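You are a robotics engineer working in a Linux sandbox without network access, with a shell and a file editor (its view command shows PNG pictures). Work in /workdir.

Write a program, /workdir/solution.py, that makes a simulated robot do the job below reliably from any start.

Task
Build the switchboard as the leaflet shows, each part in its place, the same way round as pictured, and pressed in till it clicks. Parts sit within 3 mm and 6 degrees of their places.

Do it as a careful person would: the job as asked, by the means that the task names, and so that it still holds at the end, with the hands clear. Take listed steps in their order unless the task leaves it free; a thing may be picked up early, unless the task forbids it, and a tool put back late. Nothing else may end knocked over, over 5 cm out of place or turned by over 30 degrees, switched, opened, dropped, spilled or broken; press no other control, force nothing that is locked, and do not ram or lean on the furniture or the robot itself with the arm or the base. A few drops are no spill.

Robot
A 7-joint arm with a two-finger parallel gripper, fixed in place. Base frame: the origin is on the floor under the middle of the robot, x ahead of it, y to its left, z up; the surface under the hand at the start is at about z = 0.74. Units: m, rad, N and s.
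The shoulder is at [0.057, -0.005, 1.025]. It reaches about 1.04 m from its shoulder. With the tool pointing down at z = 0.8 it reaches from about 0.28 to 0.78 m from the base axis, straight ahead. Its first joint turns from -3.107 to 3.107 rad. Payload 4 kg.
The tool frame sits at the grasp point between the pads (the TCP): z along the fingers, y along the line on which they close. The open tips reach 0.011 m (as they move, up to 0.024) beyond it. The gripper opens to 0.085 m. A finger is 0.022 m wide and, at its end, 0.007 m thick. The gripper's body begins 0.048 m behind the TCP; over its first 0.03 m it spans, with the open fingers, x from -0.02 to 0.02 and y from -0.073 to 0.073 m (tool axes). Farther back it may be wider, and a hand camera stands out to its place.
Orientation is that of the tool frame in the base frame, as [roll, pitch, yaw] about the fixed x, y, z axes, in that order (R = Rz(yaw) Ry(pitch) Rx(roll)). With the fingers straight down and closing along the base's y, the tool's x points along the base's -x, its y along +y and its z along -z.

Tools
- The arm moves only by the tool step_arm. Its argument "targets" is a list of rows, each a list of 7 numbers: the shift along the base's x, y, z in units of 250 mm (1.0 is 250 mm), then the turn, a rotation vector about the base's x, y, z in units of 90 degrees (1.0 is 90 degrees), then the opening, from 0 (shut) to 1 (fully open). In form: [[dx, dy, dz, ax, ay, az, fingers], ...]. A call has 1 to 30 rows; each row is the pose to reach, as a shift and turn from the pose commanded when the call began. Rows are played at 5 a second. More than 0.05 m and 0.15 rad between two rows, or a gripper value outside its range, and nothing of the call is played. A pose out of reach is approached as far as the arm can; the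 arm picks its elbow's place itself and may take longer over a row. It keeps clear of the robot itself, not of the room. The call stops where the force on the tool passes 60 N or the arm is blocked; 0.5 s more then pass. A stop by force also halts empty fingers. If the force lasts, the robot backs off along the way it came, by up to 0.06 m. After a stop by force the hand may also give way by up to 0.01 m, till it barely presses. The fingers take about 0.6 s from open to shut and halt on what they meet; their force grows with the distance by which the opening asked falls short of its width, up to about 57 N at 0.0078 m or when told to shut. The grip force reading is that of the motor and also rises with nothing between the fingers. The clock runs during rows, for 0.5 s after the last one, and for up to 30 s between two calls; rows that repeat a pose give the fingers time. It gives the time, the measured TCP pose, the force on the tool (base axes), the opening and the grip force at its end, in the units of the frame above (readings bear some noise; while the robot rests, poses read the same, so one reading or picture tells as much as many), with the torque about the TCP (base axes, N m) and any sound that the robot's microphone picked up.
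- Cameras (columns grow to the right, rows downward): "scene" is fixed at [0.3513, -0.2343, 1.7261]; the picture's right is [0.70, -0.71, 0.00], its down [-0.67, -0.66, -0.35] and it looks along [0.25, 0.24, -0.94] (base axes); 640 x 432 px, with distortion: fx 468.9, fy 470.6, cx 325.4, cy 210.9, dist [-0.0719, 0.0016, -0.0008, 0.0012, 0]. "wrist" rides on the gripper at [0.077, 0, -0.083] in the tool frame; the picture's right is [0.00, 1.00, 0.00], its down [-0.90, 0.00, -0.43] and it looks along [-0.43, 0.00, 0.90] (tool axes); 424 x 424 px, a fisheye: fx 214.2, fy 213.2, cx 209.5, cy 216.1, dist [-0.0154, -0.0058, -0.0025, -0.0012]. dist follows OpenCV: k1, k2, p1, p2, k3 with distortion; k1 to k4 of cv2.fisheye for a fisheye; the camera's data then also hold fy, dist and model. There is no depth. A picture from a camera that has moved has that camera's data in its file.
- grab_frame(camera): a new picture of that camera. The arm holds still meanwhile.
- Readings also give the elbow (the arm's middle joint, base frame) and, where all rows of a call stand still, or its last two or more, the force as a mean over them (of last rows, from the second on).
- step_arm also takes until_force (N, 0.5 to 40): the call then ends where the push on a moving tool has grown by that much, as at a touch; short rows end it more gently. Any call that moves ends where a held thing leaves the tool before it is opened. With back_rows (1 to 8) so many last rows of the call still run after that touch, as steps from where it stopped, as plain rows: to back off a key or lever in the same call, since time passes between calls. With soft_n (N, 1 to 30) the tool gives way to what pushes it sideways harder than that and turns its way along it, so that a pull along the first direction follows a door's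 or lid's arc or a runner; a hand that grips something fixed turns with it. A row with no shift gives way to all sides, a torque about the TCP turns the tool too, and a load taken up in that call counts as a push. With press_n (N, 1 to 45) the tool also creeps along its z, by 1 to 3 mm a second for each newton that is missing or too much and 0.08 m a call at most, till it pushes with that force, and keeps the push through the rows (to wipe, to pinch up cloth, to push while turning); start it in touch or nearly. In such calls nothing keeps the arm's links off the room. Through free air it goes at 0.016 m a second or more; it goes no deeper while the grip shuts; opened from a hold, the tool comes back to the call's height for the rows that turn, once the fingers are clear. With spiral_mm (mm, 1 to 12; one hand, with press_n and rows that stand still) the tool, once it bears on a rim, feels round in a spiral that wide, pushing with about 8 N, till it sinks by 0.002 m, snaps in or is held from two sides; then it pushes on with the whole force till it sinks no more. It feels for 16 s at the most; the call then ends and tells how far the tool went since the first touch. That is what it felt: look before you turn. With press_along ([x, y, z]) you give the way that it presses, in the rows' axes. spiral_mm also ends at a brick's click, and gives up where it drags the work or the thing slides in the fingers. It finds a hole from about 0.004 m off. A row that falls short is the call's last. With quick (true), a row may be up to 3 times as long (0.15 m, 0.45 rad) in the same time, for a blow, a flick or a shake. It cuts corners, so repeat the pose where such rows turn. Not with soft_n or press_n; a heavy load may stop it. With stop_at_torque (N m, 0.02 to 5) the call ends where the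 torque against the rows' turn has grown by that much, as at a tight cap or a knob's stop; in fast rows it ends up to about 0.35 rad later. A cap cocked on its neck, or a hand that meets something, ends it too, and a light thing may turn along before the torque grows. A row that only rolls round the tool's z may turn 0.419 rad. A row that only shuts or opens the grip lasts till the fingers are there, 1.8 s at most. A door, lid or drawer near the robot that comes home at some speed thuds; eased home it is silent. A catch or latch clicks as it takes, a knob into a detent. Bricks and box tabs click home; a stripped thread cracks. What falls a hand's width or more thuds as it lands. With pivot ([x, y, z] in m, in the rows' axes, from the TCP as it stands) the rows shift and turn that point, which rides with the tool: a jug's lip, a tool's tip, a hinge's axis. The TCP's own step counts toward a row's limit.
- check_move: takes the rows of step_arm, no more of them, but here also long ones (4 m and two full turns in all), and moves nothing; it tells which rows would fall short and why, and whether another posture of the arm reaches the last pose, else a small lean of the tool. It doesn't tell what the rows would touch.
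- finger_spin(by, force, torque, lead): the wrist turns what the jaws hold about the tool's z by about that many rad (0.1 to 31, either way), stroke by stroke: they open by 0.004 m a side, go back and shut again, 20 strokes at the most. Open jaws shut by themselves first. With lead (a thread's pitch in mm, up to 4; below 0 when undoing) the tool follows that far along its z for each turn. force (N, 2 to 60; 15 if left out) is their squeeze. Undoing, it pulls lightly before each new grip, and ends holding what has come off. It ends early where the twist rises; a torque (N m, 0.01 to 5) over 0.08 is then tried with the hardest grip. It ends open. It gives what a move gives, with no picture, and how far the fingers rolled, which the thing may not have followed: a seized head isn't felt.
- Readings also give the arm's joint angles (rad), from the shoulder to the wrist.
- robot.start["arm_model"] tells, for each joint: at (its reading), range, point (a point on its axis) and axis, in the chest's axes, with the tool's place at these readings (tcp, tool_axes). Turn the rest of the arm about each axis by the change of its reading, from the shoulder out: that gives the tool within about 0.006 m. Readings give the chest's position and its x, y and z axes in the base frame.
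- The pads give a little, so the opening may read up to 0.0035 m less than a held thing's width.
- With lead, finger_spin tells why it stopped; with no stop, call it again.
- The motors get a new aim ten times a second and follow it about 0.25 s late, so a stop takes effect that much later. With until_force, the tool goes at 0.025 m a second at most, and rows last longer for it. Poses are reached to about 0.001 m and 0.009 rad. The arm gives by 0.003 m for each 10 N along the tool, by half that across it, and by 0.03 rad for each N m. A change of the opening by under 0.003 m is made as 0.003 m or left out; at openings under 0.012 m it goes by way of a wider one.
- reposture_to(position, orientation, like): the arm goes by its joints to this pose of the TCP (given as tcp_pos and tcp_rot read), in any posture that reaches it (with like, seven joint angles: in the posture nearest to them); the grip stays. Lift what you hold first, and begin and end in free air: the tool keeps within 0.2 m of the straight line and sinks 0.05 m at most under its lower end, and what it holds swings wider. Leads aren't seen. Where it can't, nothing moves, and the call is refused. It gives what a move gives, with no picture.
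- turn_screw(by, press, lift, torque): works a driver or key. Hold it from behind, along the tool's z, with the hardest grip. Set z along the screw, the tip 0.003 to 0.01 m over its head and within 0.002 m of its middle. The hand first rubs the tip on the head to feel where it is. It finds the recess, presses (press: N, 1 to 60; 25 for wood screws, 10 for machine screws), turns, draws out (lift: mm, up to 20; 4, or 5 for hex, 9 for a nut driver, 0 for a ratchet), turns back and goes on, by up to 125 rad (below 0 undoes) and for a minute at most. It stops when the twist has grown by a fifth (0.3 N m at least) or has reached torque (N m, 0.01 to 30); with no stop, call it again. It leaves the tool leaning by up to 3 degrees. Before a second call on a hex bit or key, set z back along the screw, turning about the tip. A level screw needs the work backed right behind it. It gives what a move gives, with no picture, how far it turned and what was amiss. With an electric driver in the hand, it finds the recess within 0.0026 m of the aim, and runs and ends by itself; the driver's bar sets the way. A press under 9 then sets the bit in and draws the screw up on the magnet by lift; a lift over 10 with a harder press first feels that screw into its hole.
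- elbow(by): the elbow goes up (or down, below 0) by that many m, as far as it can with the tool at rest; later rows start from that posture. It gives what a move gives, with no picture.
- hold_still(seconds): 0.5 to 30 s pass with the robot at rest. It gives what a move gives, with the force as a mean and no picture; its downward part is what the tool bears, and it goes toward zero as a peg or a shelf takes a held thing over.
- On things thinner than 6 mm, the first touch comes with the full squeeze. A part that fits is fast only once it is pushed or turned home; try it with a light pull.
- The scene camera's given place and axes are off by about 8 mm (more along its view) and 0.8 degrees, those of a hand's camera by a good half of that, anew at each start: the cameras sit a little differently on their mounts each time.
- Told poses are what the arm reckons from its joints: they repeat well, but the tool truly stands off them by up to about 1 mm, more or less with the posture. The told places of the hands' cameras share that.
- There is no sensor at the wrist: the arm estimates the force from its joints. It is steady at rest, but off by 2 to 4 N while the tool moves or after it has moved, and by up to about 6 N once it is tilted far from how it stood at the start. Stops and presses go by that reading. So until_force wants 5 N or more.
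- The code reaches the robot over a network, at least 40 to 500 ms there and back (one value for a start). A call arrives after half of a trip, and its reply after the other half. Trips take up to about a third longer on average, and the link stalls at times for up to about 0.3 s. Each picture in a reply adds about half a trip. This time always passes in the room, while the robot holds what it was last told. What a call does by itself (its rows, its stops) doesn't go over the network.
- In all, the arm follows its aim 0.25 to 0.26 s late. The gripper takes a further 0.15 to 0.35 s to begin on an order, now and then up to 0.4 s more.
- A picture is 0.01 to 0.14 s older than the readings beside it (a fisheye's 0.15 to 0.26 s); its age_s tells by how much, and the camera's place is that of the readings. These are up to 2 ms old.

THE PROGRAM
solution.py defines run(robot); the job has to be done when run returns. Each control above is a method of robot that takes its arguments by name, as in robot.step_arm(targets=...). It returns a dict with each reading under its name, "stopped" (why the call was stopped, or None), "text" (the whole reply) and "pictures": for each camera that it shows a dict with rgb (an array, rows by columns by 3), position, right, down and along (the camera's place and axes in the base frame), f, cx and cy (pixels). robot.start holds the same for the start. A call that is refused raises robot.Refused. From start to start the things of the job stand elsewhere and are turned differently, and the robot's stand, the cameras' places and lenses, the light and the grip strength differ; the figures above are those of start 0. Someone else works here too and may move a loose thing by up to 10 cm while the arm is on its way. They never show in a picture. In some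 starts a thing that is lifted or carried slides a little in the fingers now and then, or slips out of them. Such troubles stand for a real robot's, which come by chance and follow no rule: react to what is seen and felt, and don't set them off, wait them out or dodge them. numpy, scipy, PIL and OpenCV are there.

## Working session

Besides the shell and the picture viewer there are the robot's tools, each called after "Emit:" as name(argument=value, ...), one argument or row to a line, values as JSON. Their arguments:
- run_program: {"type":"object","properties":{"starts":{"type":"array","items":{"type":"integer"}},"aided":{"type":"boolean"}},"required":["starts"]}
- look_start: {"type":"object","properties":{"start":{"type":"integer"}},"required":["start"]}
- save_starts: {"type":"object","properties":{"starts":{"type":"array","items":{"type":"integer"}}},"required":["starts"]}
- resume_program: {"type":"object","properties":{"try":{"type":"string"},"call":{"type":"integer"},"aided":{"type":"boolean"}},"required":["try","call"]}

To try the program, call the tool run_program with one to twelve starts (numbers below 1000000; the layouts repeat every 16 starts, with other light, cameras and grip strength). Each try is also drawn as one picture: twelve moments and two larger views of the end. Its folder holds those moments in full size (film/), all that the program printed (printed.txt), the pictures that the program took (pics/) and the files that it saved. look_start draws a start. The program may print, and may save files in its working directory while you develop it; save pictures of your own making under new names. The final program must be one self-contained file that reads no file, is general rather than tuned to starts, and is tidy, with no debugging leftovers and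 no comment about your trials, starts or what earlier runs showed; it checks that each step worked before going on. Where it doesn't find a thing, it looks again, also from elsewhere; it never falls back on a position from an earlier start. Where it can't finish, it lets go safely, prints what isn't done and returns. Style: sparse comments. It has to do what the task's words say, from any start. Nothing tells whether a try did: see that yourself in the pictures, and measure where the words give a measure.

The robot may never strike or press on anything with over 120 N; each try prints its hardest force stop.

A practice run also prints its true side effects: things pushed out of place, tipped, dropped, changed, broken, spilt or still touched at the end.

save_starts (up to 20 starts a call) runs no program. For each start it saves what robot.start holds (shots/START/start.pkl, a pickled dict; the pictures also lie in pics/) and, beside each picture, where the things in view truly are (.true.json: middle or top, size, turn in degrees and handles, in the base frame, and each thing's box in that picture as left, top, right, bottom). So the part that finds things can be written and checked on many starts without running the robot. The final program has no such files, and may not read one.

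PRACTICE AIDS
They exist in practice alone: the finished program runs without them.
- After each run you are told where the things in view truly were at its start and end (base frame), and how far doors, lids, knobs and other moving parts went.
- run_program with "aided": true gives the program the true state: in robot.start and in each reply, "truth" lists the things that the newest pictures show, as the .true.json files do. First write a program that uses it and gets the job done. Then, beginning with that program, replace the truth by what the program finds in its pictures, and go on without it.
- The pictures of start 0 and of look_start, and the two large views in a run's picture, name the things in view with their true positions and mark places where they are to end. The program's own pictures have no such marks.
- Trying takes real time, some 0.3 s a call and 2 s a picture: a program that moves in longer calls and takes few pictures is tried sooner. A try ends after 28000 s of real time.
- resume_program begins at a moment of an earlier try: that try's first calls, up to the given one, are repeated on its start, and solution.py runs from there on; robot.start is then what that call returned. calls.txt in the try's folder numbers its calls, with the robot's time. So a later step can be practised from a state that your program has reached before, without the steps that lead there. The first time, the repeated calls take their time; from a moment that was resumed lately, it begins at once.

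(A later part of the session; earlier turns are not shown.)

```bash
cd /workdir; for f in $(grep -l "pop" runs/*/trace.txt); do echo "== $f"; grep -B4 -A1 "pop" $f | cut -c1-200 | head -14; done; python - <<'E'
import cv2,numpy as np
T=[cv2.resize(cv2.imread(f'/workdir/runs/043_start2004/pics/{n}_wrist.png')[130:370,90:330],(480,480),interpolation=cv2.INTER_CUBIC) for n in (951,954,959,961)]
cv2.imwrite('/workdir/v/a.png',np.hstack(T))
E
```

```text
== runs/015_start0/trace.txt
1344.6  refit <switch [609.1, 253.6, 779.0] up[0.02, -0.1, 0.99] yaw -91 m 0.47>   -> True <switch [609.3, 253.3, 783.3] up[-0.02, -0.09, 1.0] yaw -90 m 0.66> pic 204 TRUE d [1.7, 2.7, -0.3] yaw -90.0
1349.1  feel  [608.0,252.8,816.0 y180 l-1,5] -> False tcp [607.7,252.3,815.4 y180 l-1,5] F [-2.0, -2.0, -0.0] w 35.7 clicks 2 q [0.5, 0.9, 0.0, 1.3, -0.0, 0.9, -0.4]  (0.0s)
1349.1  refit <switch [609.3, 253.3, 783.3] up[-0.02, -0.09, 1.0] yaw -90 m 0.66>   -> True <switch [611.9, 252.8, 784.2] up[0.0, -0.03, 1.0] yaw -90 m 0.66> pic 205 TRUE d [-0.9, 3.2, -1.2] yaw -90.0
1351.3  fingers  0 -> None tcp [607.6,255.0,816.4 y180 l-1,5] F [1.0, 0.0, -1.0] w 22.0 clicks 2 q [0.5, 0.9, 0.0, 1.3, -0.0, 0.9, -0.4]  (0.0s)
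1352.9  ## heard: pop
1352.9 lay  [426.0,122.0,740.0 y0 l0,0] 35.7
== runs/015_start19/trace.txt
 382.0 insert  [611.1,134.5,765.5 y-90 l-0,0] <grip y w44.3 o58.3 c0.0>
 391.0  travel  [611.1,133.4,855.7 y90 l0,-0]    -> None tcp [611.5,132.8,855.5 y90 l-0,-0] F [-1.0, -2.0, -0.0] w 44.5 clicks 2 q [0.7, 0.9, 0.9, 1.3, -0.7, 1.2, -1.3]  (0.1s)
 391.0   refit_held <switch [611.5, 134.0, 829.8] up[-0.0, 0.0, 1.0] yaw -90 m 0.73>  [611.5,132.8,855.5 y90 l-0,-0]  -> True <switch [610.7, 134.1, 830.5] up[-0.03, 0.01, 1.0] yaw -90 m 0.78> pic 49 
 391.0  aim  [611.1,134.5,765.5 y-90 l-0,0] -> [610.8,134.2,766.6 y-90 l0,-0] [612.0,133.7,809.1 y90 l1,2] hand <switch [610.7, 134.1, 830.5] up[-0.03, 0.01, 1.0] yaw -90 m 0.78> tcp [611.5,132.8,855.
 394.2   ## heard: pop
 394.2  feel  [612.0,133.7,809.1 y90 l1,2] -> True tcp [612.5,134.6,845.7 y90 l1,1] F [0.0, -0.0, 0.0] w 44.5 clicks 2 q [0.7, 0.9, 0.9, 1.3, -0.7, 1.2, -1.3] stopped in row 1: the force on the tool c
== runs/018_start19/trace.txt
1201.0  fingers  0 -> None tcp [611.6,56.4,856.3 y91 l-0,0] F [-0.0, -0.0, -1.0] w 0.0 clicks 0 q [0.1, 0.7, -0.0, 1.4, 0.0, 1.0, -1.7]  (0.0s)
1202.7  travel  [611.2,56.1,867.4 y91 l0,0]  -> None tcp [611.2,56.2,867.3 y91 l0,0] F [0.0, -1.0, -0.0] w 0.0 clicks 0 q [0.1, 0.7, -0.0, 1.4, 0.0, 1.0, -1.7]  (0.0s)
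1205.0  feel  [611.2,56.1,836.4 y91 l0,0] -> False tcp [611.2,56.3,837.9 y91 l0,-0] F [1.0, -1.0, 4.0] w 0.0 clicks 0 q [0.1, 0.8, -0.0, 1.4, 0.0, 1.0, -1.7]  (0.0s)
1207.5  push  20  -> None tcp [611.1,56.1,837.5 y91 l-1,-0] F [1.0, -0.0, 20.0] w 0.0 clicks 0 q [0.1, 0.8, -0.0, 1.4, 0.0, 0.9, -1.7]  (0.0s)
1209.9   ## heard: snap, pop
1209.9  push  30  -> None tcp [610.6,55.8,836.4 y91 l-1,-0] F [1.0, 0.0, 30.0] w 0.0 clicks 1 q [0.1, 0.8, -0.0, 1.4, 0.0, 0.9, -1.7]  (0.0s)
== runs/019_start19/trace.txt
1216.0  fingers  0 -> None tcp [610.7,55.8,856.4 y90 l-0,-0] F [-1.0, -1.0, -2.0] w 0.0 clicks 0 q [0.3, 0.8, 0.3, 1.4, -0.2, 1.0, -1.5]  (0.0s)
1217.7  travel  [610.6,55.9,867.2 y90 l0,0]  -> None tcp [611.2,56.1,866.9 y90 l-0,-0] F [-0.0, -0.0, -1.0] w 0.0 clicks 0 q [0.3, 0.7, 0.3, 1.4, -0.2, 1.1, -1.5]  (0.0s)
1220.0  feel  [610.6,55.9,836.2 y90 l0,0] -> False tcp [611.1,56.0,837.8 y90 l0,0] F [0.0, -0.0, 4.0] w 0.0 clicks 0 q [0.3, 0.8, 0.3, 1.4, -0.2, 1.0, -1.5]  (0.0s)
1222.5  push  20  -> None tcp [611.1,55.8,837.5 y90 l-1,-0] F [-1.0, -1.0, 20.0] w 0.0 clicks 0 q [0.3, 0.8, 0.3, 1.4, -0.3, 1.0, -1.5]  (0.0s)
1224.9   ## heard: snap, pop
1224.9  push  30  -> None tcp [610.5,55.8,836.3 y90 l-1,0] F [-0.0, -2.0, 30.0] w 0.0 clicks 1 q [0.3, 0.8, 0.3, 1.4, -0.2, 1.0, -1.5]  (0.0s)
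== runs/019_start27/trace.txt
 570.3  feel  [609.8,156.5,821.4 y90 l0,0] -> False tcp [610.1,157.0,822.2 y90 l0,-0] F [0.0, -1.0, 0.0] w 20.4 clicks 0 q [0.5, 0.8, 0.4, 1.3, -0.3, 1.0, -1.6]  (0.0s)
 572.6  push  20  -> None tcp [610.1,157.0,821.9 y90 l0,-0] F [0.0, -1.0, 20.0] w 20.4 clicks 0 q [0.5, 0.8, 0.4, 1.3, -0.3, 1.0, -1.6]  (0.0s)
 575.5   ## heard: snap
 575.5  push  30  -> None tcp [609.5,156.7,820.3 y90 l0,-0] F [-2.0, 1.0, 28.0] w 20.0 clicks 1 q [0.5, 0.8, 0.4, 1.3, -0.3, 1.0, -1.6]  (0.0s)
 576.5  ## heard: pop, pop
 576.5  ## stopped stopped in row 3: the held thing left the tool; the commanded pose is now the measured one
== runs/019_start36/trace.txt
 620.5  feel  [610.8,54.3,821.3 y90 l0,0] -> False tcp [610.4,55.0,822.8 y90 l-0,0] F [0.0, 1.0, 3.0] w 20.0 clicks 0 q [-0.1, 0.8, -0.4, 1.4, 0.3, 1.0, -1.9]  (0.0s)
 622.8  push  20  -> None tcp [610.7,54.9,822.4 y90 l0,-0] F [1.0, 1.0, 19.0] w 20.0 clicks 0 q [-0.1, 0.8, -0.4, 1.4, 0.3, 1.0, -1.9]  (0.0s)
 625.1   ## heard: snap
 625.1  push  30  -> None tcp [610.1,55.3,821.1 y90 l-0,0] F [-0.0, -0.0, 30.0] w 20.5 clicks 1 q [-0.1, 0.8, -0.4, 1.4, 0.3, 1.0, -1.9]  (0.0s)
 626.3  ## heard: pop, pop
 626.3 choose  bell push [538.8,111.3,764.8 y-90 l-0,0] -> <bell push [741.7, -142.8, 757.5] up[0.0, 0.0, 1.0] yaw -97 m 0.76> <grip y w44.3 o51.3 c2.0> [538.8,111.3,764.8 y-90 l-0,0] True  (0.2s)
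== runs/025_start27/trace.txt
 741.0  refit <dimmer [591.1, 156.2, 783.1] up[-0.04, 0.02, 1.0] yaw -0 m 0.55>   -> True <dimmer [591.1, 155.4, 784.6] up[-0.03, 0.01, 1.0] yaw -0 m 0.67> pic 84 TRUE d [0.9, -0.4, -2.6] yaw 90.0 til
 744.6  feel  [592.0,155.2,811.6 y90 l2,-1] -> False tcp [592.1,155.0,811.2 y90 l2,-1] F [1.0, 0.0, -1.0] w 58.0 clicks 0 q [0.5, 0.9, 0.5, 1.4, -0.5, 1.0, -1.5]  (0.0s)
 744.6  refit <dimmer [591.1, 155.4, 784.6] up[-0.03, 0.01, 1.0] yaw -0 m 0.67>   -> True <dimmer [591.1, 155.0, 784.3] up[-0.03, 0.01, 1.0] yaw -0 m 0.53> pic 85 TRUE d [0.9, -0.0, -2.3] yaw 90.0 til
 746.8  fingers  0 -> None tcp [591.9,155.2,812.0 y90 l2,-1] F [0.0, -0.0, -2.0] w 44.4 clicks 0 q [0.5, 0.9, 0.5, 1.4, -0.5, 1.0, -1.5]  (0.0s)
 748.1  ## heard: pop
 748.1 lay  [422.0,204.0,740.0 y0 l0,0] 58.3
== runs/025_start46/trace.txt
 682.7  push  37  -> None tcp [627.9,204.7,820.2 y-90 l-3,0] F [-0.0, 0.0, 36.0] w 0.0 clicks 0 q [0.4, 0.9, 0.1, 1.1, -0.1, 1.1, 1.3]  (0.0s)
 685.0  push  41  -> None tcp [628.0,204.7,820.2 y-90 l-3,0] F [-2.0, -1.0, 41.0] w 0.0 clicks 0 q [0.4, 0.9, 0.1, 1.1, -0.1, 1.1, 1.3]  (0.0s)
 687.3  push  45  -> None tcp [628.0,204.7,820.2 y-90 l-3,0] F [-4.0, -1.0, 46.0] w 0.0 clicks 0 q [0.4, 0.9, 0.1, 1.1, -0.1, 1.1, 1.3]  (0.0s)
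 690.3  ## heard: snap
 691.6  ## heard: pop
 691.6 fasten 
== runs/039_start86/trace.txt
1350.2   ## the tool went since the first touch: [-0.0009, 0.0042, -0.0108]
1350.2   ## heard: snap
1350.2   ## stopped stopped in row 7: it sank and bears again, or is held from two sides; the commanded pose is now the measured one
1350.2  push  24 -> None tcp [611.5,56.2,824.4 y90 l-0,-0] F [-1.0, 0.0, 0.0] w 23.7 clicks 1 q [0.2, 0.8, 0.2, 1.4, -0.2, 0.9, -1.5] stopped in row 7: it sank and bears again, or is held from t (0.0s
1351.2  ## heard: pop
1353.0  fingers  30.5 -> None tcp [611.4,56.2,836.0 y90 l-0,0] F [-1.0, 0.0, -1.0] w 30.4 clicks 1 q [0.2, 0.8, 0.2, 1.4, -0.2, 1.0, -1.5]  (0.0s)
```

View /workdir/v/a.png

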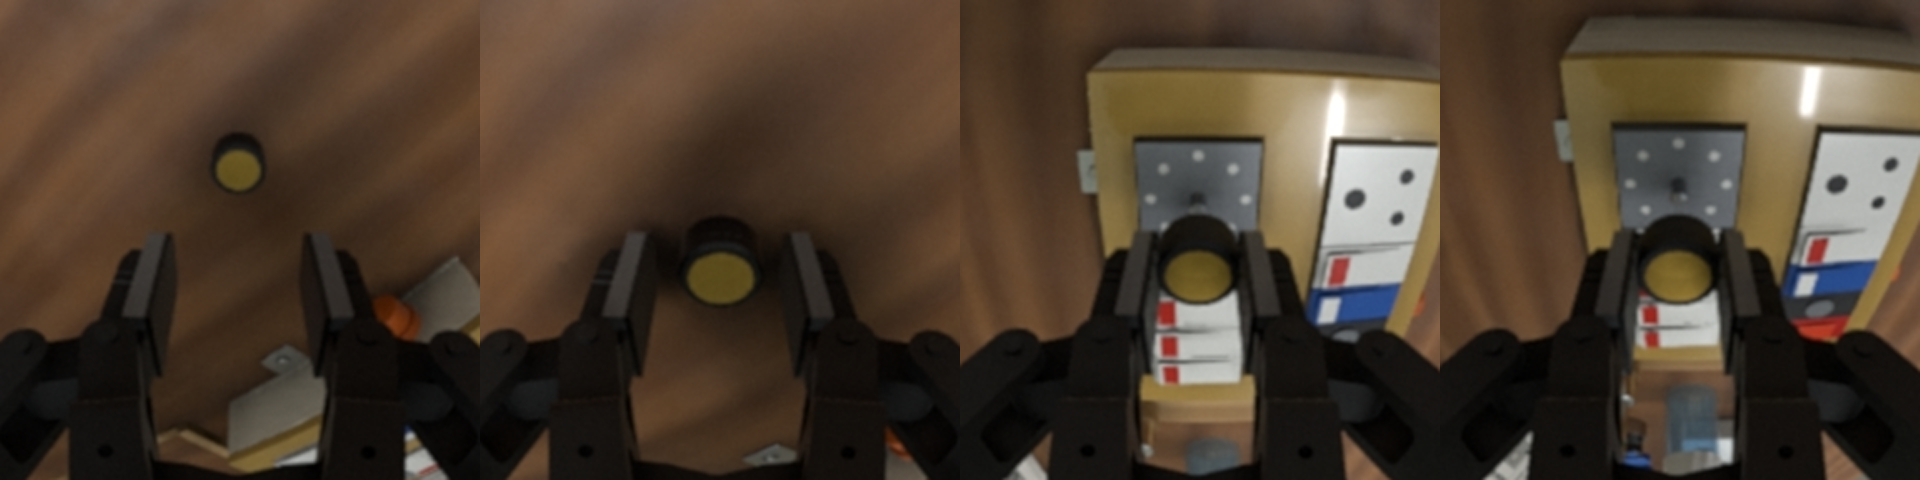

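```bash
cd /workdir && cmp solution.py sol_043.py && echo same && wc -l solution.py
```

```text
same
1914 solution.py
```

Emit:
run_program(
  starts=[2008,2009,2010,2011,2012,2013,2014,2015],
)

```text
start 2008: the program ran to its end; ended at 1425 s after 669 calls; force stops 0; side effects: none; picture: runs/044_start2008/film.png
truly, at the start (base frame, m): module frame middle [0.51, 0.015, 0.752], turned -164.0 degrees; light switch module middle [0.727, 0.337, 0.751], turned -122.0 degrees; light switch module middle [0.736, 0.171, 0.757], turned -70.0 degrees; light switch module middle [0.745, -0.122, 0.751], turned 37.0 degrees; light switch module middle [0.871, -0.216, 0.751], turned -73.0 degrees; fan dimmer module middle [0.675, -0.141, 0.761], turned -154.0 degrees; pilot lamp module middle [0.715, 0.238, 0.757], turned -59.0 degrees; fuse module middle [0.736, 0.036, 0.757], turned -87.0 degrees; bell push module middle [0.713, -0.045, 0.757], turned -93.0 degrees; light switch module middle [0.788, -0.302, 0.751], turned 94.0 degrees; socket module middle [0.727, 0.109, 0.756], turned -72.0 degrees; dimmer knob middle [0.701, -0.311, 0.747], turned 6.0 degrees; cover plate middle [0.52, -0.214, 0.754], turned -85.0 degrees; plate rest middle [0.572, -0.01, 0.745], turned -90.0 degrees; inlet elbow middle [0.517, 0.382, 0.77], turned -90.0 degrees; fitting stand middle [0.585, 0.373, 0.752], turned -90.0 degrees
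truly, at the end (base frame, m): light switch module middle [0.611, 0.211, 0.783], turned -90.0 degrees; light switch module middle [0.611, 0.234, 0.783], turned -90.0 degrees; light switch module middle [0.611, 0.256, 0.783], turned -90.0 degrees; light switch module middle [0.539, 0.189, 0.783], turned -90.0 degrees; fan dimmer module middle [0.611, 0.155, 0.786], turned 90.0 degrees; pilot lamp module middle [0.539, 0.257, 0.782], turned -90.0 degrees; fuse module middle [0.539, 0.234, 0.782], turned 90.0 degrees; bell push module middle [0.539, 0.212, 0.783], turned -90.0 degrees; light switch module middle [0.611, 0.189, 0.783], turned -90.0 degrees; socket module middle [0.539, 0.155, 0.781], turned -90.0 degrees; dimmer knob middle [0.611, 0.155, 0.805], turned -167.0 degrees; cover plate middle [0.575, 0.2, 0.789], turned 90.0 degrees; plate rest middle [0.572, -0.01, 0.745], turned -90.0 degrees; plate rest middle [0.52, -0.214, 0.745], turned -85.0 degrees; inlet elbow middle [0.517, 0.382, 0.77], turned -90.0 degrees
frame: clicked in
trying again: the part left the fingers
trying again: the part left the fingers
switch: clicked in
switch: clicked in
switch: clicked in
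switch: clicked in
dimmer: clicked in
bell push: clicked in
fuse: clicked in
lamp: clicked in
socket: clicked in
switch: clicked in
cover: clicked in
trying again: the part left the fingers
knob: clicked in

start 2009: the program ran to its end; ended at 1867 s after 810 calls; force stops 0; side effects: none; picture: runs/044_start2009/film.png
truly, at the start (base frame, m): module frame middle [0.554, 0.005, 0.754], turned -91.0 degrees; light switch module middle [0.76, 0.019, 0.751], turned -173.0 degrees; light switch module middle [0.712, 0.294, 0.751], turned 149.0 degrees; light switch module middle [0.715, 0.076, 0.751], turned -89.0 degrees; light switch module middle [0.735, -0.223, 0.757], turned -53.0 degrees; fan dimmer module middle [0.74, -0.119, 0.761], turned -69.0 degrees; pilot lamp module middle [0.698, 0.216, 0.751], turned -84.0 degrees; fuse module middle [0.719, 0.129, 0.751], turned 90.0 degrees; bell push module middle [0.759, -0.307, 0.751], turned 167.0 degrees; light switch module middle [0.68, -0.005, 0.751], turned 177.0 degrees; socket module middle [0.8, 0.376, 0.756], turned -148.0 degrees; dimmer knob middle [0.633, -0.292, 0.747], turned 23.0 degrees; cover plate middle [0.428, -0.216, 0.753], turned 179.0 degrees; plate rest middle [0.509, -0.224, 0.745], turned -104.0 degrees; plate rest middle [0.554, 0.005, 0.745], turned -91.0 degrees
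truly, at the end (base frame, m): module frame middle [0.575, 0.2, 0.781], turned -90.0 degrees; light switch module middle [0.611, 0.212, 0.783], turned -90.0 degrees; light switch module middle [0.539, 0.189, 0.783], turned -90.0 degrees; light switch module middle [0.611, 0.234, 0.783], turned -90.0 degrees; light switch module middle [0.611, 0.189, 0.783], turned -90.0 degrees; fan dimmer module middle [0.611, 0.155, 0.786], turned 90.0 degrees; pilot lamp module middle [0.539, 0.256, 0.782], turned -90.0 degrees; fuse module middle [0.539, 0.234, 0.782], turned 90.0 degrees; bell push module middle [0.539, 0.211, 0.783], turned -90.0 degrees; light switch module middle [0.611, 0.257, 0.783], turned -90.0 degrees; socket module middle [0.539, 0.155, 0.781], turned -90.0 degrees; dimmer knob middle [0.611, 0.155, 0.805], turned -61.0 degrees; cover plate middle [0.575, 0.2, 0.789], turned 90.0 degrees; plate rest middle [0.554, 0.005, 0.745], turned -91.0 degrees; plate rest middle [0.509, -0.224, 0.745], turned -104.0 degrees; inlet elbow middle [0.517, 0.382, 0.77], turned -90.0 degrees
frame: clicked in
trying again: the part left the fingers
switch: clicked in
trying again: the part left the fingers
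switch: clicked in
trying again: the part left the fingers
switch: clicked in
switch: clicked in
dimmer: clicked in
bell push: clicked in
trying again: the part left the fingers
fuse: clicked in
lamp: clicked in
socket: clicked in
switch: clicked in
cover: clicked in
knob: clicked in

start 2010: the program ran to its end; ended at 1277 s after 634 calls; force stops 2, the hardest at 60 N; side effects: none; picture: runs/044_start2010/film.png
truly, at the start (base frame, m): module frame middle [0.549, -0.009, 0.754], turned -87.0 degrees; light switch module middle [0.715, 0.306, 0.751], turned -76.0 degrees; light switch module middle [0.626, 0.315, 0.751], turned 103.0 degrees; light switch module middle [0.73, 0.006, 0.751], turned -177.0 degrees; light switch module middle [0.9, -0.208, 0.751], turned 170.0 degrees; fan dimmer module middle [0.711, 0.175, 0.761], turned 130.0 degrees; pilot lamp module middle [0.805, 0.409, 0.751], turned -138.0 degrees; fuse module middle [0.728, -0.271, 0.751], turned -7.0 degrees; bell push module middle [0.665, -0.023, 0.751], turned 2.0 degrees; light switch module middle [0.688, -0.155, 0.751], turned 131.0 degrees; socket module middle [0.699, 0.083, 0.756], turned -174.0 degrees; dimmer knob middle [0.784, -0.207, 0.747], turned 139.0 degrees; cover plate middle [0.545, -0.223, 0.754], turned -95.0 degrees; plate rest middle [0.549, -0.009, 0.745], turned -87.0 degrees; inlet elbow middle [0.517, 0.382, 0.77], turned -90.0 degrees
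truly, at the end (base frame, m): light switch module middle [0.611, 0.189, 0.783], turned -90.0 degrees; light switch module middle [0.611, 0.257, 0.783], turned -90.0 degrees; light switch module middle [0.611, 0.212, 0.783], turned -90.0 degrees; light switch module middle [0.539, 0.189, 0.783], turned -90.0 degrees; fan dimmer module middle [0.611, 0.155, 0.786], turned -90.0 degrees; pilot lamp module middle [0.539, 0.256, 0.782], turned 90.0 degrees; fuse module middle [0.539, 0.234, 0.782], turned -90.0 degrees; bell push module middle [0.539, 0.211, 0.783], turned -90.0 degrees; light switch module middle [0.611, 0.234, 0.783], turned -90.0 degrees; socket module middle [0.539, 0.155, 0.781], turned -90.0 degrees; dimmer knob middle [0.611, 0.155, 0.805], turned -147.0 degrees; cover plate middle [0.575, 0.2, 0.789], turned -90.0 degrees; plate rest middle [0.549, -0.009, 0.745], turned -87.0 degrees; plate rest middle [0.545, -0.223, 0.745], turned -95.0 degrees; inlet elbow middle [0.517, 0.382, 0.77], turned -90.0 degrees
frame: clicked in
switch: clicked in
switch: clicked in
switch: clicked in
switch: clicked in
dimmer: clicked in
bell push: clicked in
fuse: clicked in
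lamp: clicked in
socket: clicked in
switch: clicked in
cover: clicked in
knob: clicked in

start 2011: the program ran to its end; ended at 1230 s after 581 calls; force stops 0; side effects: none; picture: runs/044_start2011/film.png
truly, at the start (base frame, m): module frame middle [0.559, 0.002, 0.754], turned 94.0 degrees; light switch module middle [0.766, 0.337, 0.751], turned -150.0 degrees; light switch module middle [0.719, 0.21, 0.751], turned 116.0 degrees; light switch module middle [0.76, 0.006, 0.751], turned -178.0 degrees; light switch module middle [0.691, -0.084, 0.751], turned 47.0 degrees; fan dimmer module middle [0.683, -0.173, 0.761], turned -85.0 degrees; pilot lamp module middle [0.738, 0.272, 0.751], turned -99.0 degrees; fuse module middle [0.727, 0.058, 0.757], turned -80.0 degrees; bell push module middle [0.69, -0.01, 0.751], turned 111.0 degrees; light switch module middle [0.692, -0.253, 0.751], turned 35.0 degrees; socket module middle [0.714, 0.119, 0.756], turned 137.0 degrees; cover plate middle [0.445, -0.233, 0.749], turned 146.0 degrees; inlet elbow middle [0.517, 0.382, 0.77], turned -90.0 degrees; filter housing middle [0.51, 0.459, 0.79], turned 90.0 degrees; filter housing middle [0.597, 0.459, 0.79], turned 90.0 degrees; filter spout middle [0.623, 0.373, 0.828], turned -90.0 degrees
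truly, at the end (base frame, m): module frame middle [0.575, 0.2, 0.781], turned -90.0 degrees; light switch module middle [0.539, 0.189, 0.783], turned -90.0 degrees; light switch module middle [0.611, 0.211, 0.783], turned -90.0 degrees; light switch module middle [0.611, 0.189, 0.783], turned -90.0 degrees; light switch module middle [0.611, 0.256, 0.783], turned -90.0 degrees; fan dimmer module middle [0.611, 0.155, 0.786], turned 90.0 degrees; pilot lamp module middle [0.539, 0.256, 0.782], turned -90.0 degrees; fuse module middle [0.539, 0.234, 0.782], turned -90.0 degrees; bell push module middle [0.539, 0.211, 0.783], turned -90.0 degrees; light switch module middle [0.611, 0.234, 0.783], turned -90.0 degrees; socket module middle [0.539, 0.155, 0.781], turned -90.0 degrees; dimmer knob middle [0.611, 0.155, 0.805], turned -24.0 degrees; cover plate middle [0.575, 0.2, 0.789], turned 90.0 degrees; plate rest middle [0.572, -0.01, 0.745], turned -90.0 degrees; plate rest middle [0.572, -0.22, 0.745], turned -90.0 degrees; inlet elbow middle [0.517, 0.382, 0.77], turned -90.0 degrees
frame: clicked in
switch: clicked in
switch: clicked in
switch: clicked in
switch: clicked in
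dimmer: clicked in
bell push: clicked in
fuse: clicked in
lamp: clicked in
socket: clicked in
switch: clicked in
cover: clicked in
knob: clicked in

start 2012: the program ran to its end; ended at 1402 s after 689 calls; force stops 1, the hardest at 60 N; side effects: none; picture: runs/044_start2012/film.png
truly, at the start (base frame, m): module frame middle [0.549, -0.083, 0.752], turned 86.0 degrees; light switch module middle [0.743, 0.057, 0.751], turned 162.0 degrees; light switch module middle [0.792, 0.224, 0.751], turned -44.0 degrees; light switch module middle [0.749, -0.12, 0.751], turned 69.0 degrees; light switch module middle [0.799, -0.3, 0.751], turned -173.0 degrees; fan dimmer module middle [0.688, -0.24, 0.761], turned 26.0 degrees; pilot lamp module middle [0.733, 0.128, 0.751], turned 61.0 degrees; fuse module middle [0.729, -0.058, 0.757], turned -101.0 degrees; bell push module middle [0.685, -0.151, 0.751], turned 129.0 degrees; light switch module middle [0.708, -0.313, 0.751], turned -15.0 degrees; socket module middle [0.677, 0.035, 0.756], turned -82.0 degrees; dimmer knob middle [0.683, -0.378, 0.747], turned 3.0 degrees; cover plate middle [0.475, -0.324, 0.752], turned -1.0 degrees; plate rest middle [0.572, -0.11, 0.745], turned -90.0 degrees; inlet elbow middle [0.517, 0.282, 0.77], turned -90.0 degrees; filter spout middle [0.623, 0.273, 0.828], turned -90.0 degrees
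truly, at the end (base frame, m): module frame middle [0.575, 0.1, 0.781], turned -90.0 degrees; light switch module middle [0.611, 0.157, 0.783], turned -90.0 degrees; light switch module middle [0.611, 0.089, 0.783], turned -90.0 degrees; light switch module middle [0.611, 0.134, 0.783], turned -90.0 degrees; light switch module middle [0.539, 0.089, 0.783], turned -90.0 degrees; fan dimmer module middle [0.611, 0.055, 0.786], turned -90.0 degrees; pilot lamp module middle [0.538, 0.156, 0.782], turned 90.0 degrees; fuse module middle [0.539, 0.134, 0.782], turned 90.0 degrees; bell push module middle [0.539, 0.111, 0.783], turned -90.0 degrees; light switch module middle [0.611, 0.112, 0.783], turned -90.0 degrees; socket module middle [0.539, 0.055, 0.781], turned -90.0 degrees; dimmer knob middle [0.611, 0.055, 0.805], turned -11.0 degrees; cover plate middle [0.575, 0.1, 0.789], turned -90.0 degrees; plate rest middle [0.572, -0.11, 0.745], turned -90.0 degrees; inlet elbow middle [0.517, 0.282, 0.77], turned -90.0 degrees; filter spout middle [0.623, 0.273, 0.828], turned -90.0 degrees
frame: clicked in
trying again: the part left the fingers
switch: clicked in
trying again: the part left the fingers
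switch: clicked in
switch: clicked in
switch: clicked in
dimmer: clicked in
bell push: clicked in
fuse: clicked in
lamp: clicked in
socket: clicked in
switch: clicked in
cover: clicked in
knob: clicked in

start 2013: the program ran to its end; ended at 1861 s after 786 calls; force stops 2, the hardest at 60 N; side effects: none; picture: runs/044_start2013/film.png
truly, at the start (base frame, m): module frame middle [0.469, -0.105, 0.751], turned -81.0 degrees; light switch module middle [0.763, 0.249, 0.751], turned 72.0 degrees; light switch module middle [0.729, 0.072, 0.751], turned -108.0 degrees; light switch module middle [0.705, -0.16, 0.757], turned -113.0 degrees; light switch module middle [0.7, -0.298, 0.757], turned -58.0 degrees; fan dimmer module middle [0.807, -0.406, 0.761], turned 0.0 degrees; pilot lamp module middle [0.699, 0.204, 0.751], turned -177.0 degrees; fuse module middle [0.731, -0.047, 0.757], turned -86.0 degrees; bell push module middle [0.698, 0.137, 0.751], turned 131.0 degrees; light switch module middle [0.682, -0.235, 0.751], turned -11.0 degrees; socket module middle [0.725, 0.006, 0.756], turned -86.0 degrees; dimmer knob middle [0.848, -0.312, 0.747], turned 140.0 degrees; cover plate middle [0.491, -0.333, 0.752], turned -103.0 degrees; plate rest middle [0.554, -0.308, 0.745], turned -94.0 degrees; plate rest middle [0.572, -0.11, 0.745], turned -90.0 degrees
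truly, at the end (base frame, m): module frame middle [0.575, 0.1, 0.781], turned -90.0 degrees; light switch module middle [0.539, 0.089, 0.783], turned -90.0 degrees; light switch module middle [0.611, 0.111, 0.783], turned -90.0 degrees; light switch module middle [0.611, 0.134, 0.783], turned -90.0 degrees; light switch module middle [0.611, 0.089, 0.783], turned -90.0 degrees; fan dimmer module middle [0.611, 0.055, 0.786], turned -90.0 degrees; pilot lamp module middle [0.539, 0.157, 0.782], turned -90.0 degrees; fuse module middle [0.539, 0.134, 0.782], turned -90.0 degrees; bell push module middle [0.539, 0.112, 0.783], turned -90.0 degrees; light switch module middle [0.611, 0.156, 0.783], turned -90.0 degrees; socket module middle [0.539, 0.055, 0.781], turned -90.0 degrees; dimmer knob middle [0.978, -0.423, 0.752], turned 16.0 degrees; cover plate middle [0.575, 0.1, 0.789], turned -90.0 degrees; plate rest middle [0.572, -0.11, 0.745], turned -90.0 degrees; inlet elbow middle [0.517, 0.282, 0.77], turned -90.0 degrees; filter spout middle [0.623, 0.273, 0.828], turned -90.0 degrees
frame: clicked in
switch: clicked in
switch: clicked in
switch: clicked in
switch: clicked in
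dimmer: clicked in
bell push: clicked in
fuse: clicked in
lamp: clicked in
socket: clicked in
switch: clicked in
cover: clicked in
trying again: the knob is out of reach
trying again: the part left the fingers
trying again: no way there
trying again: no way there
trying again: no way there
trying again: no way there
trying again: no way there
stopped: the knob could not be built in
not done: knob

start 2014: the program ran to its end; ended at 1118 s after 583 calls; force stops 1, the hardest at 60 N; side effects: none; picture: runs/044_start2014/film.png
truly, at the start (base frame, m): module frame middle [0.464, 0.047, 0.75], turned -171.0 degrees; light switch module middle [0.775, 0.441, 0.751], turned -45.0 degrees; light switch module middle [0.737, 0.27, 0.751], turned 111.0 degrees; light switch module middle [0.753, 0.048, 0.751], turned 54.0 degrees; light switch module middle [0.847, -0.215, 0.751], turned 121.0 degrees; fan dimmer module middle [0.702, -0.132, 0.761], turned -57.0 degrees; pilot lamp module middle [0.704, 0.334, 0.751], turned 168.0 degrees; fuse module middle [0.74, 0.109, 0.751], turned 124.0 degrees; bell push module middle [0.696, -0.027, 0.751], turned -168.0 degrees; light switch module middle [0.677, 0.084, 0.751], turned -90.0 degrees; socket module middle [0.743, 0.183, 0.756], turned -86.0 degrees; dimmer knob middle [0.735, -0.209, 0.747], turned -9.0 degrees; cover plate middle [0.497, -0.178, 0.754], turned 71.0 degrees; plate rest middle [0.548, -0.168, 0.745], turned -92.0 degrees
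truly, at the end (base frame, m): module frame middle [0.575, 0.25, 0.781], turned -90.0 degrees; light switch module middle [0.539, 0.239, 0.783], turned -90.0 degrees; light switch module middle [0.611, 0.261, 0.783], turned -90.0 degrees; light switch module middle [0.611, 0.284, 0.783], turned -90.0 degrees; light switch module middle [0.611, 0.239, 0.783], turned -90.0 degrees; fan dimmer module middle [0.611, 0.205, 0.786], turned -90.0 degrees; pilot lamp module middle [0.539, 0.307, 0.782], turned -90.0 degrees; fuse module middle [0.539, 0.284, 0.782], turned -90.0 degrees; bell push module middle [0.539, 0.262, 0.783], turned -89.0 degrees; light switch module middle [0.611, 0.306, 0.783], turned -90.0 degrees; socket module middle [0.539, 0.205, 0.781], turned -90.0 degrees; dimmer knob middle [0.611, 0.205, 0.805], turned -94.0 degrees; cover plate middle [0.575, 0.25, 0.789], turned -90.0 degrees; plate rest middle [0.572, 0.04, 0.745], turned -90.0 degrees; plate rest middle [0.548, -0.168, 0.745], turned -92.0 degrees
frame: clicked in
switch: clicked in
switch: clicked in
switch: clicked in
switch: clicked in
dimmer: clicked in
bell push: clicked in
fuse: clicked in
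lamp: clicked in
socket: clicked in
switch: clicked in
cover: clicked in
knob: clicked in

start 2015: the program ran to its end; ended at 1217 s after 581 calls; force stops 0; side effects: none; picture: runs/044_start2015/film.png
truly, at the start (base frame, m): module frame middle [0.397, -0.015, 0.754], turned 84.0 degrees; light switch module middle [0.849, 0.307, 0.751], turned -102.0 degrees; light switch module middle [0.69, 0.301, 0.751], turned -106.0 degrees; light switch module middle [0.73, 0.053, 0.751], turned 12.0 degrees; light switch module middle [0.689, -0.279, 0.751], turned 139.0 degrees; fan dimmer module middle [0.687, -0.16, 0.761], turned -82.0 degrees; pilot lamp module middle [0.707, 0.229, 0.751], turned 71.0 degrees; fuse module middle [0.665, 0.085, 0.757], turned -76.0 degrees; bell push module middle [0.721, -0.034, 0.757], turned -90.0 degrees; light switch module middle [0.786, -0.23, 0.751], turned 108.0 degrees; socket module middle [0.639, 0.012, 0.756], turned -89.0 degrees; dimmer knob middle [0.851, -0.276, 0.747], turned 31.0 degrees; cover plate middle [0.477, -0.269, 0.75], turned 4.0 degrees; plate rest middle [0.446, -0.004, 0.745], turned -89.0 degrees; plate rest middle [0.572, -0.22, 0.745], turned -90.0 degrees
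truly, at the end (base frame, m): light switch module middle [0.539, 0.189, 0.783], turned -90.0 degrees; light switch module middle [0.611, 0.212, 0.783], turned -90.0 degrees; light switch module middle [0.611, 0.257, 0.783], turned -90.0 degrees; light switch module middle [0.611, 0.234, 0.783], turned -90.0 degrees; fan dimmer module middle [0.611, 0.155, 0.786], turned 90.0 degrees; pilot lamp module middle [0.539, 0.256, 0.782], turned -90.0 degrees; fuse module middle [0.539, 0.234, 0.782], turned -90.0 degrees; bell push module middle [0.539, 0.211, 0.783], turned -90.0 degrees; light switch module middle [0.611, 0.189, 0.783], turned -90.0 degrees; socket module middle [0.539, 0.155, 0.781], turned -90.0 degrees; dimmer knob middle [0.611, 0.155, 0.805], turned 140.0 degrees; cover plate middle [0.575, 0.2, 0.789], turned -90.0 degrees; plate rest middle [0.446, -0.004, 0.745], turned -89.0 degrees; plate rest middle [0.572, -0.22, 0.745], turned -90.0 degrees; inlet elbow middle [0.517, 0.382, 0.77], turned -90.0 degrees
frame: clicked in
switch: clicked in
switch: clicked in
switch: clicked in
switch: clicked in
dimmer: clicked in
bell push: clicked in
fuse: clicked in
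lamp: clicked in
socket: clicked in
switch: clicked in
cover: clicked in
knob: clicked in
```

```bash
cd /workdir && ls runs/044_start2013 && cat runs/044_start2013/printed.txt && tail -n 150 runs/044_start2013/calls.txt | cut -c1-220
```

```text
calls.txt
film
film.png
pics
printed.txt
solution.py
frame: clicked in
switch: clicked in
switch: clicked in
switch: clicked in
switch: clicked in
dimmer: clicked in
bell push: clicked in
fuse: clicked in
lamp: clicked in
socket: clicked in
switch: clicked in
cover: clicked in
trying again: the knob is out of reach
trying again: the part left the fingers
trying again: no way there
trying again: no way there
trying again: no way there
trying again: no way there
trying again: no way there
stopped: the knob could not be built in
not done: knob
637 1422.1 s step_arm
638 1422.4 s grab_frame
639 1425.9 s step_arm
640 1426.3 s grab_frame
641 1430.0 s step_arm
642 1430.2 s grab_frame
643 1433.9 s step_arm
644 1434.2 s grab_frame
645 1437.8 s step_arm
646 1438.0 s grab_frame
647 1448.7 s step_arm
648 1453.7 s step_arm
649 1454.0 s grab_frame
650 1458.0 s step_arm
651 1462.5 s step_arm
652 1471.3 s reposture_to
653 1475.3 s step_arm
654 1475.7 s grab_frame
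655 1480.3 s step_arm
656 1485.2 s step_arm
657 1496.6 s reposture_to
658 1500.6 s step_arm
659 1500.9 s grab_frame
660 1506.9 s step_arm
661 1509.4 s step_arm
662 1509.8 s grab_frame
663 1521.8 s step_arm
664 1522.1 s grab_frame
665 1554.8 s step_arm
666 1556.6 s step_arm
667 1557.0 s grab_frame
668 1559.5 s step_arm
669 1559.9 s grab_frame
670 1562.3 s step_arm
671 1562.8 s grab_frame
672 1566.1 s step_arm
673 1566.4 s grab_frame
674 1569.3 s step_arm
675 1569.6 s grab_frame
676 1572.3 s step_arm
677 1572.6 s grab_frame
678 1575.3 s step_arm
679 1575.6 s grab_frame
680 1578.3 s step_arm
681 1578.6 s grab_frame
682 1581.7 s step_arm
683 1582.0 s grab_frame
684 1585.1 s step_arm
685 1585.4 s grab_frame
686 1588.5 s step_arm
687 1589.0 s grab_frame
688 1592.0 s step_arm
689 1595.4 s reposture_to
690 1598.0 s step_arm
691 1598.3 s grab_frame
692 1602.0 s step_arm
693 1602.4 s grab_frame
694 1606.1 s step_arm
695 1606.4 s grab_frame
696 1609.8 s step_arm
697 1610.2 s grab_frame
698 1613.8 s step_arm
699 1614.1 s grab_frame
700 1617.8 s step_arm
701 1618.1 s grab_frame
702 1620.4 s elbow
703 1623.2 s step_arm
704 1623.5 s grab_frame
705 1635.4 s step_arm
706 1669.0 s step_arm
707 1672.6 s step_arm
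708 1674.7 s step_arm
709 1674.9 s grab_frame
710 1677.4 s step_arm
711 1677.6 s grab_frame
712 1680.2 s step_arm
713 1680.5 s grab_frame
714 1683.6 s step_arm
715 1683.8 s grab_frame
716 1686.7 s step_arm
717 1687.2 s grab_frame
718 1690.1 s step_arm
719 1690.5 s grab_frame
720 1692.9 s step_arm
721 1693.2 s grab_frame
722 1696.1 s step_arm
723 1696.4 s grab_frame
724 1699.4 s step_arm
725 1699.7 s grab_frame
726 1702.8 s step_arm
727 1703.2 s grab_frame
728 1706.2 s step_arm
729 1706.5 s grab_frame
730 1709.2 s step_arm
731 1709.5 s grab_frame
732 1713.6 s step_arm
733 1713.9 s grab_frame
734 1717.6 s step_arm
735 1718.0 s grab_frame
736 1720.1 s elbow
737 1723.4 s step_arm
738 1723.7 s grab_frame
739 1727.3 s step_arm
740 1727.6 s grab_frame
741 1731.3 s step_arm
742 1731.6 s grab_frame
743 1735.0 s step_arm
744 1735.3 s grab_frame
745 1743.7 s step_arm
746 1767.4 s step_arm
747 1771.0 s step_arm
748 1772.9 s step_arm
749 1773.2 s grab_frame
750 1775.7 s step_arm
751 1775.9 s grab_frame
752 1778.4 s step_arm
753 1778.9 s grab_frame
754 1782.3 s step_arm
755 1782.6 s grab_frame
756 1785.4 s step_arm
757 1785.7 s grab_frame
758 1788.6 s step_arm
759 1788.9 s grab_frame
760 1791.8 s step_arm
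761 1792.0 s grab_frame
762 1794.9 s step_arm
763 1795.2 s grab_frame
764 1797.9 s step_arm
765 1798.1 s grab_frame
766 1801.2 s step_arm
767 1801.5 s grab_frame
768 1804.6 s step_arm
769 1804.8 s grab_frame
770 1807.9 s step_arm
771 1808.2 s grab_frame
772 1813.1 s step_arm
773 1813.4 s grab_frame
774 1817.0 s step_arm
775 1817.3 s grab_frame
776 1820.8 s step_arm
777 1821.1 s grab_frame
778 1824.8 s step_arm
779 1825.0 s grab_frame
780 1828.8 s step_arm
781 1829.1 s grab_frame
782 1832.7 s step_arm
783 1833.0 s grab_frame
784 1841.6 s step_arm
785 1857.2 s step_arm
786 1860.4 s step_arm
```

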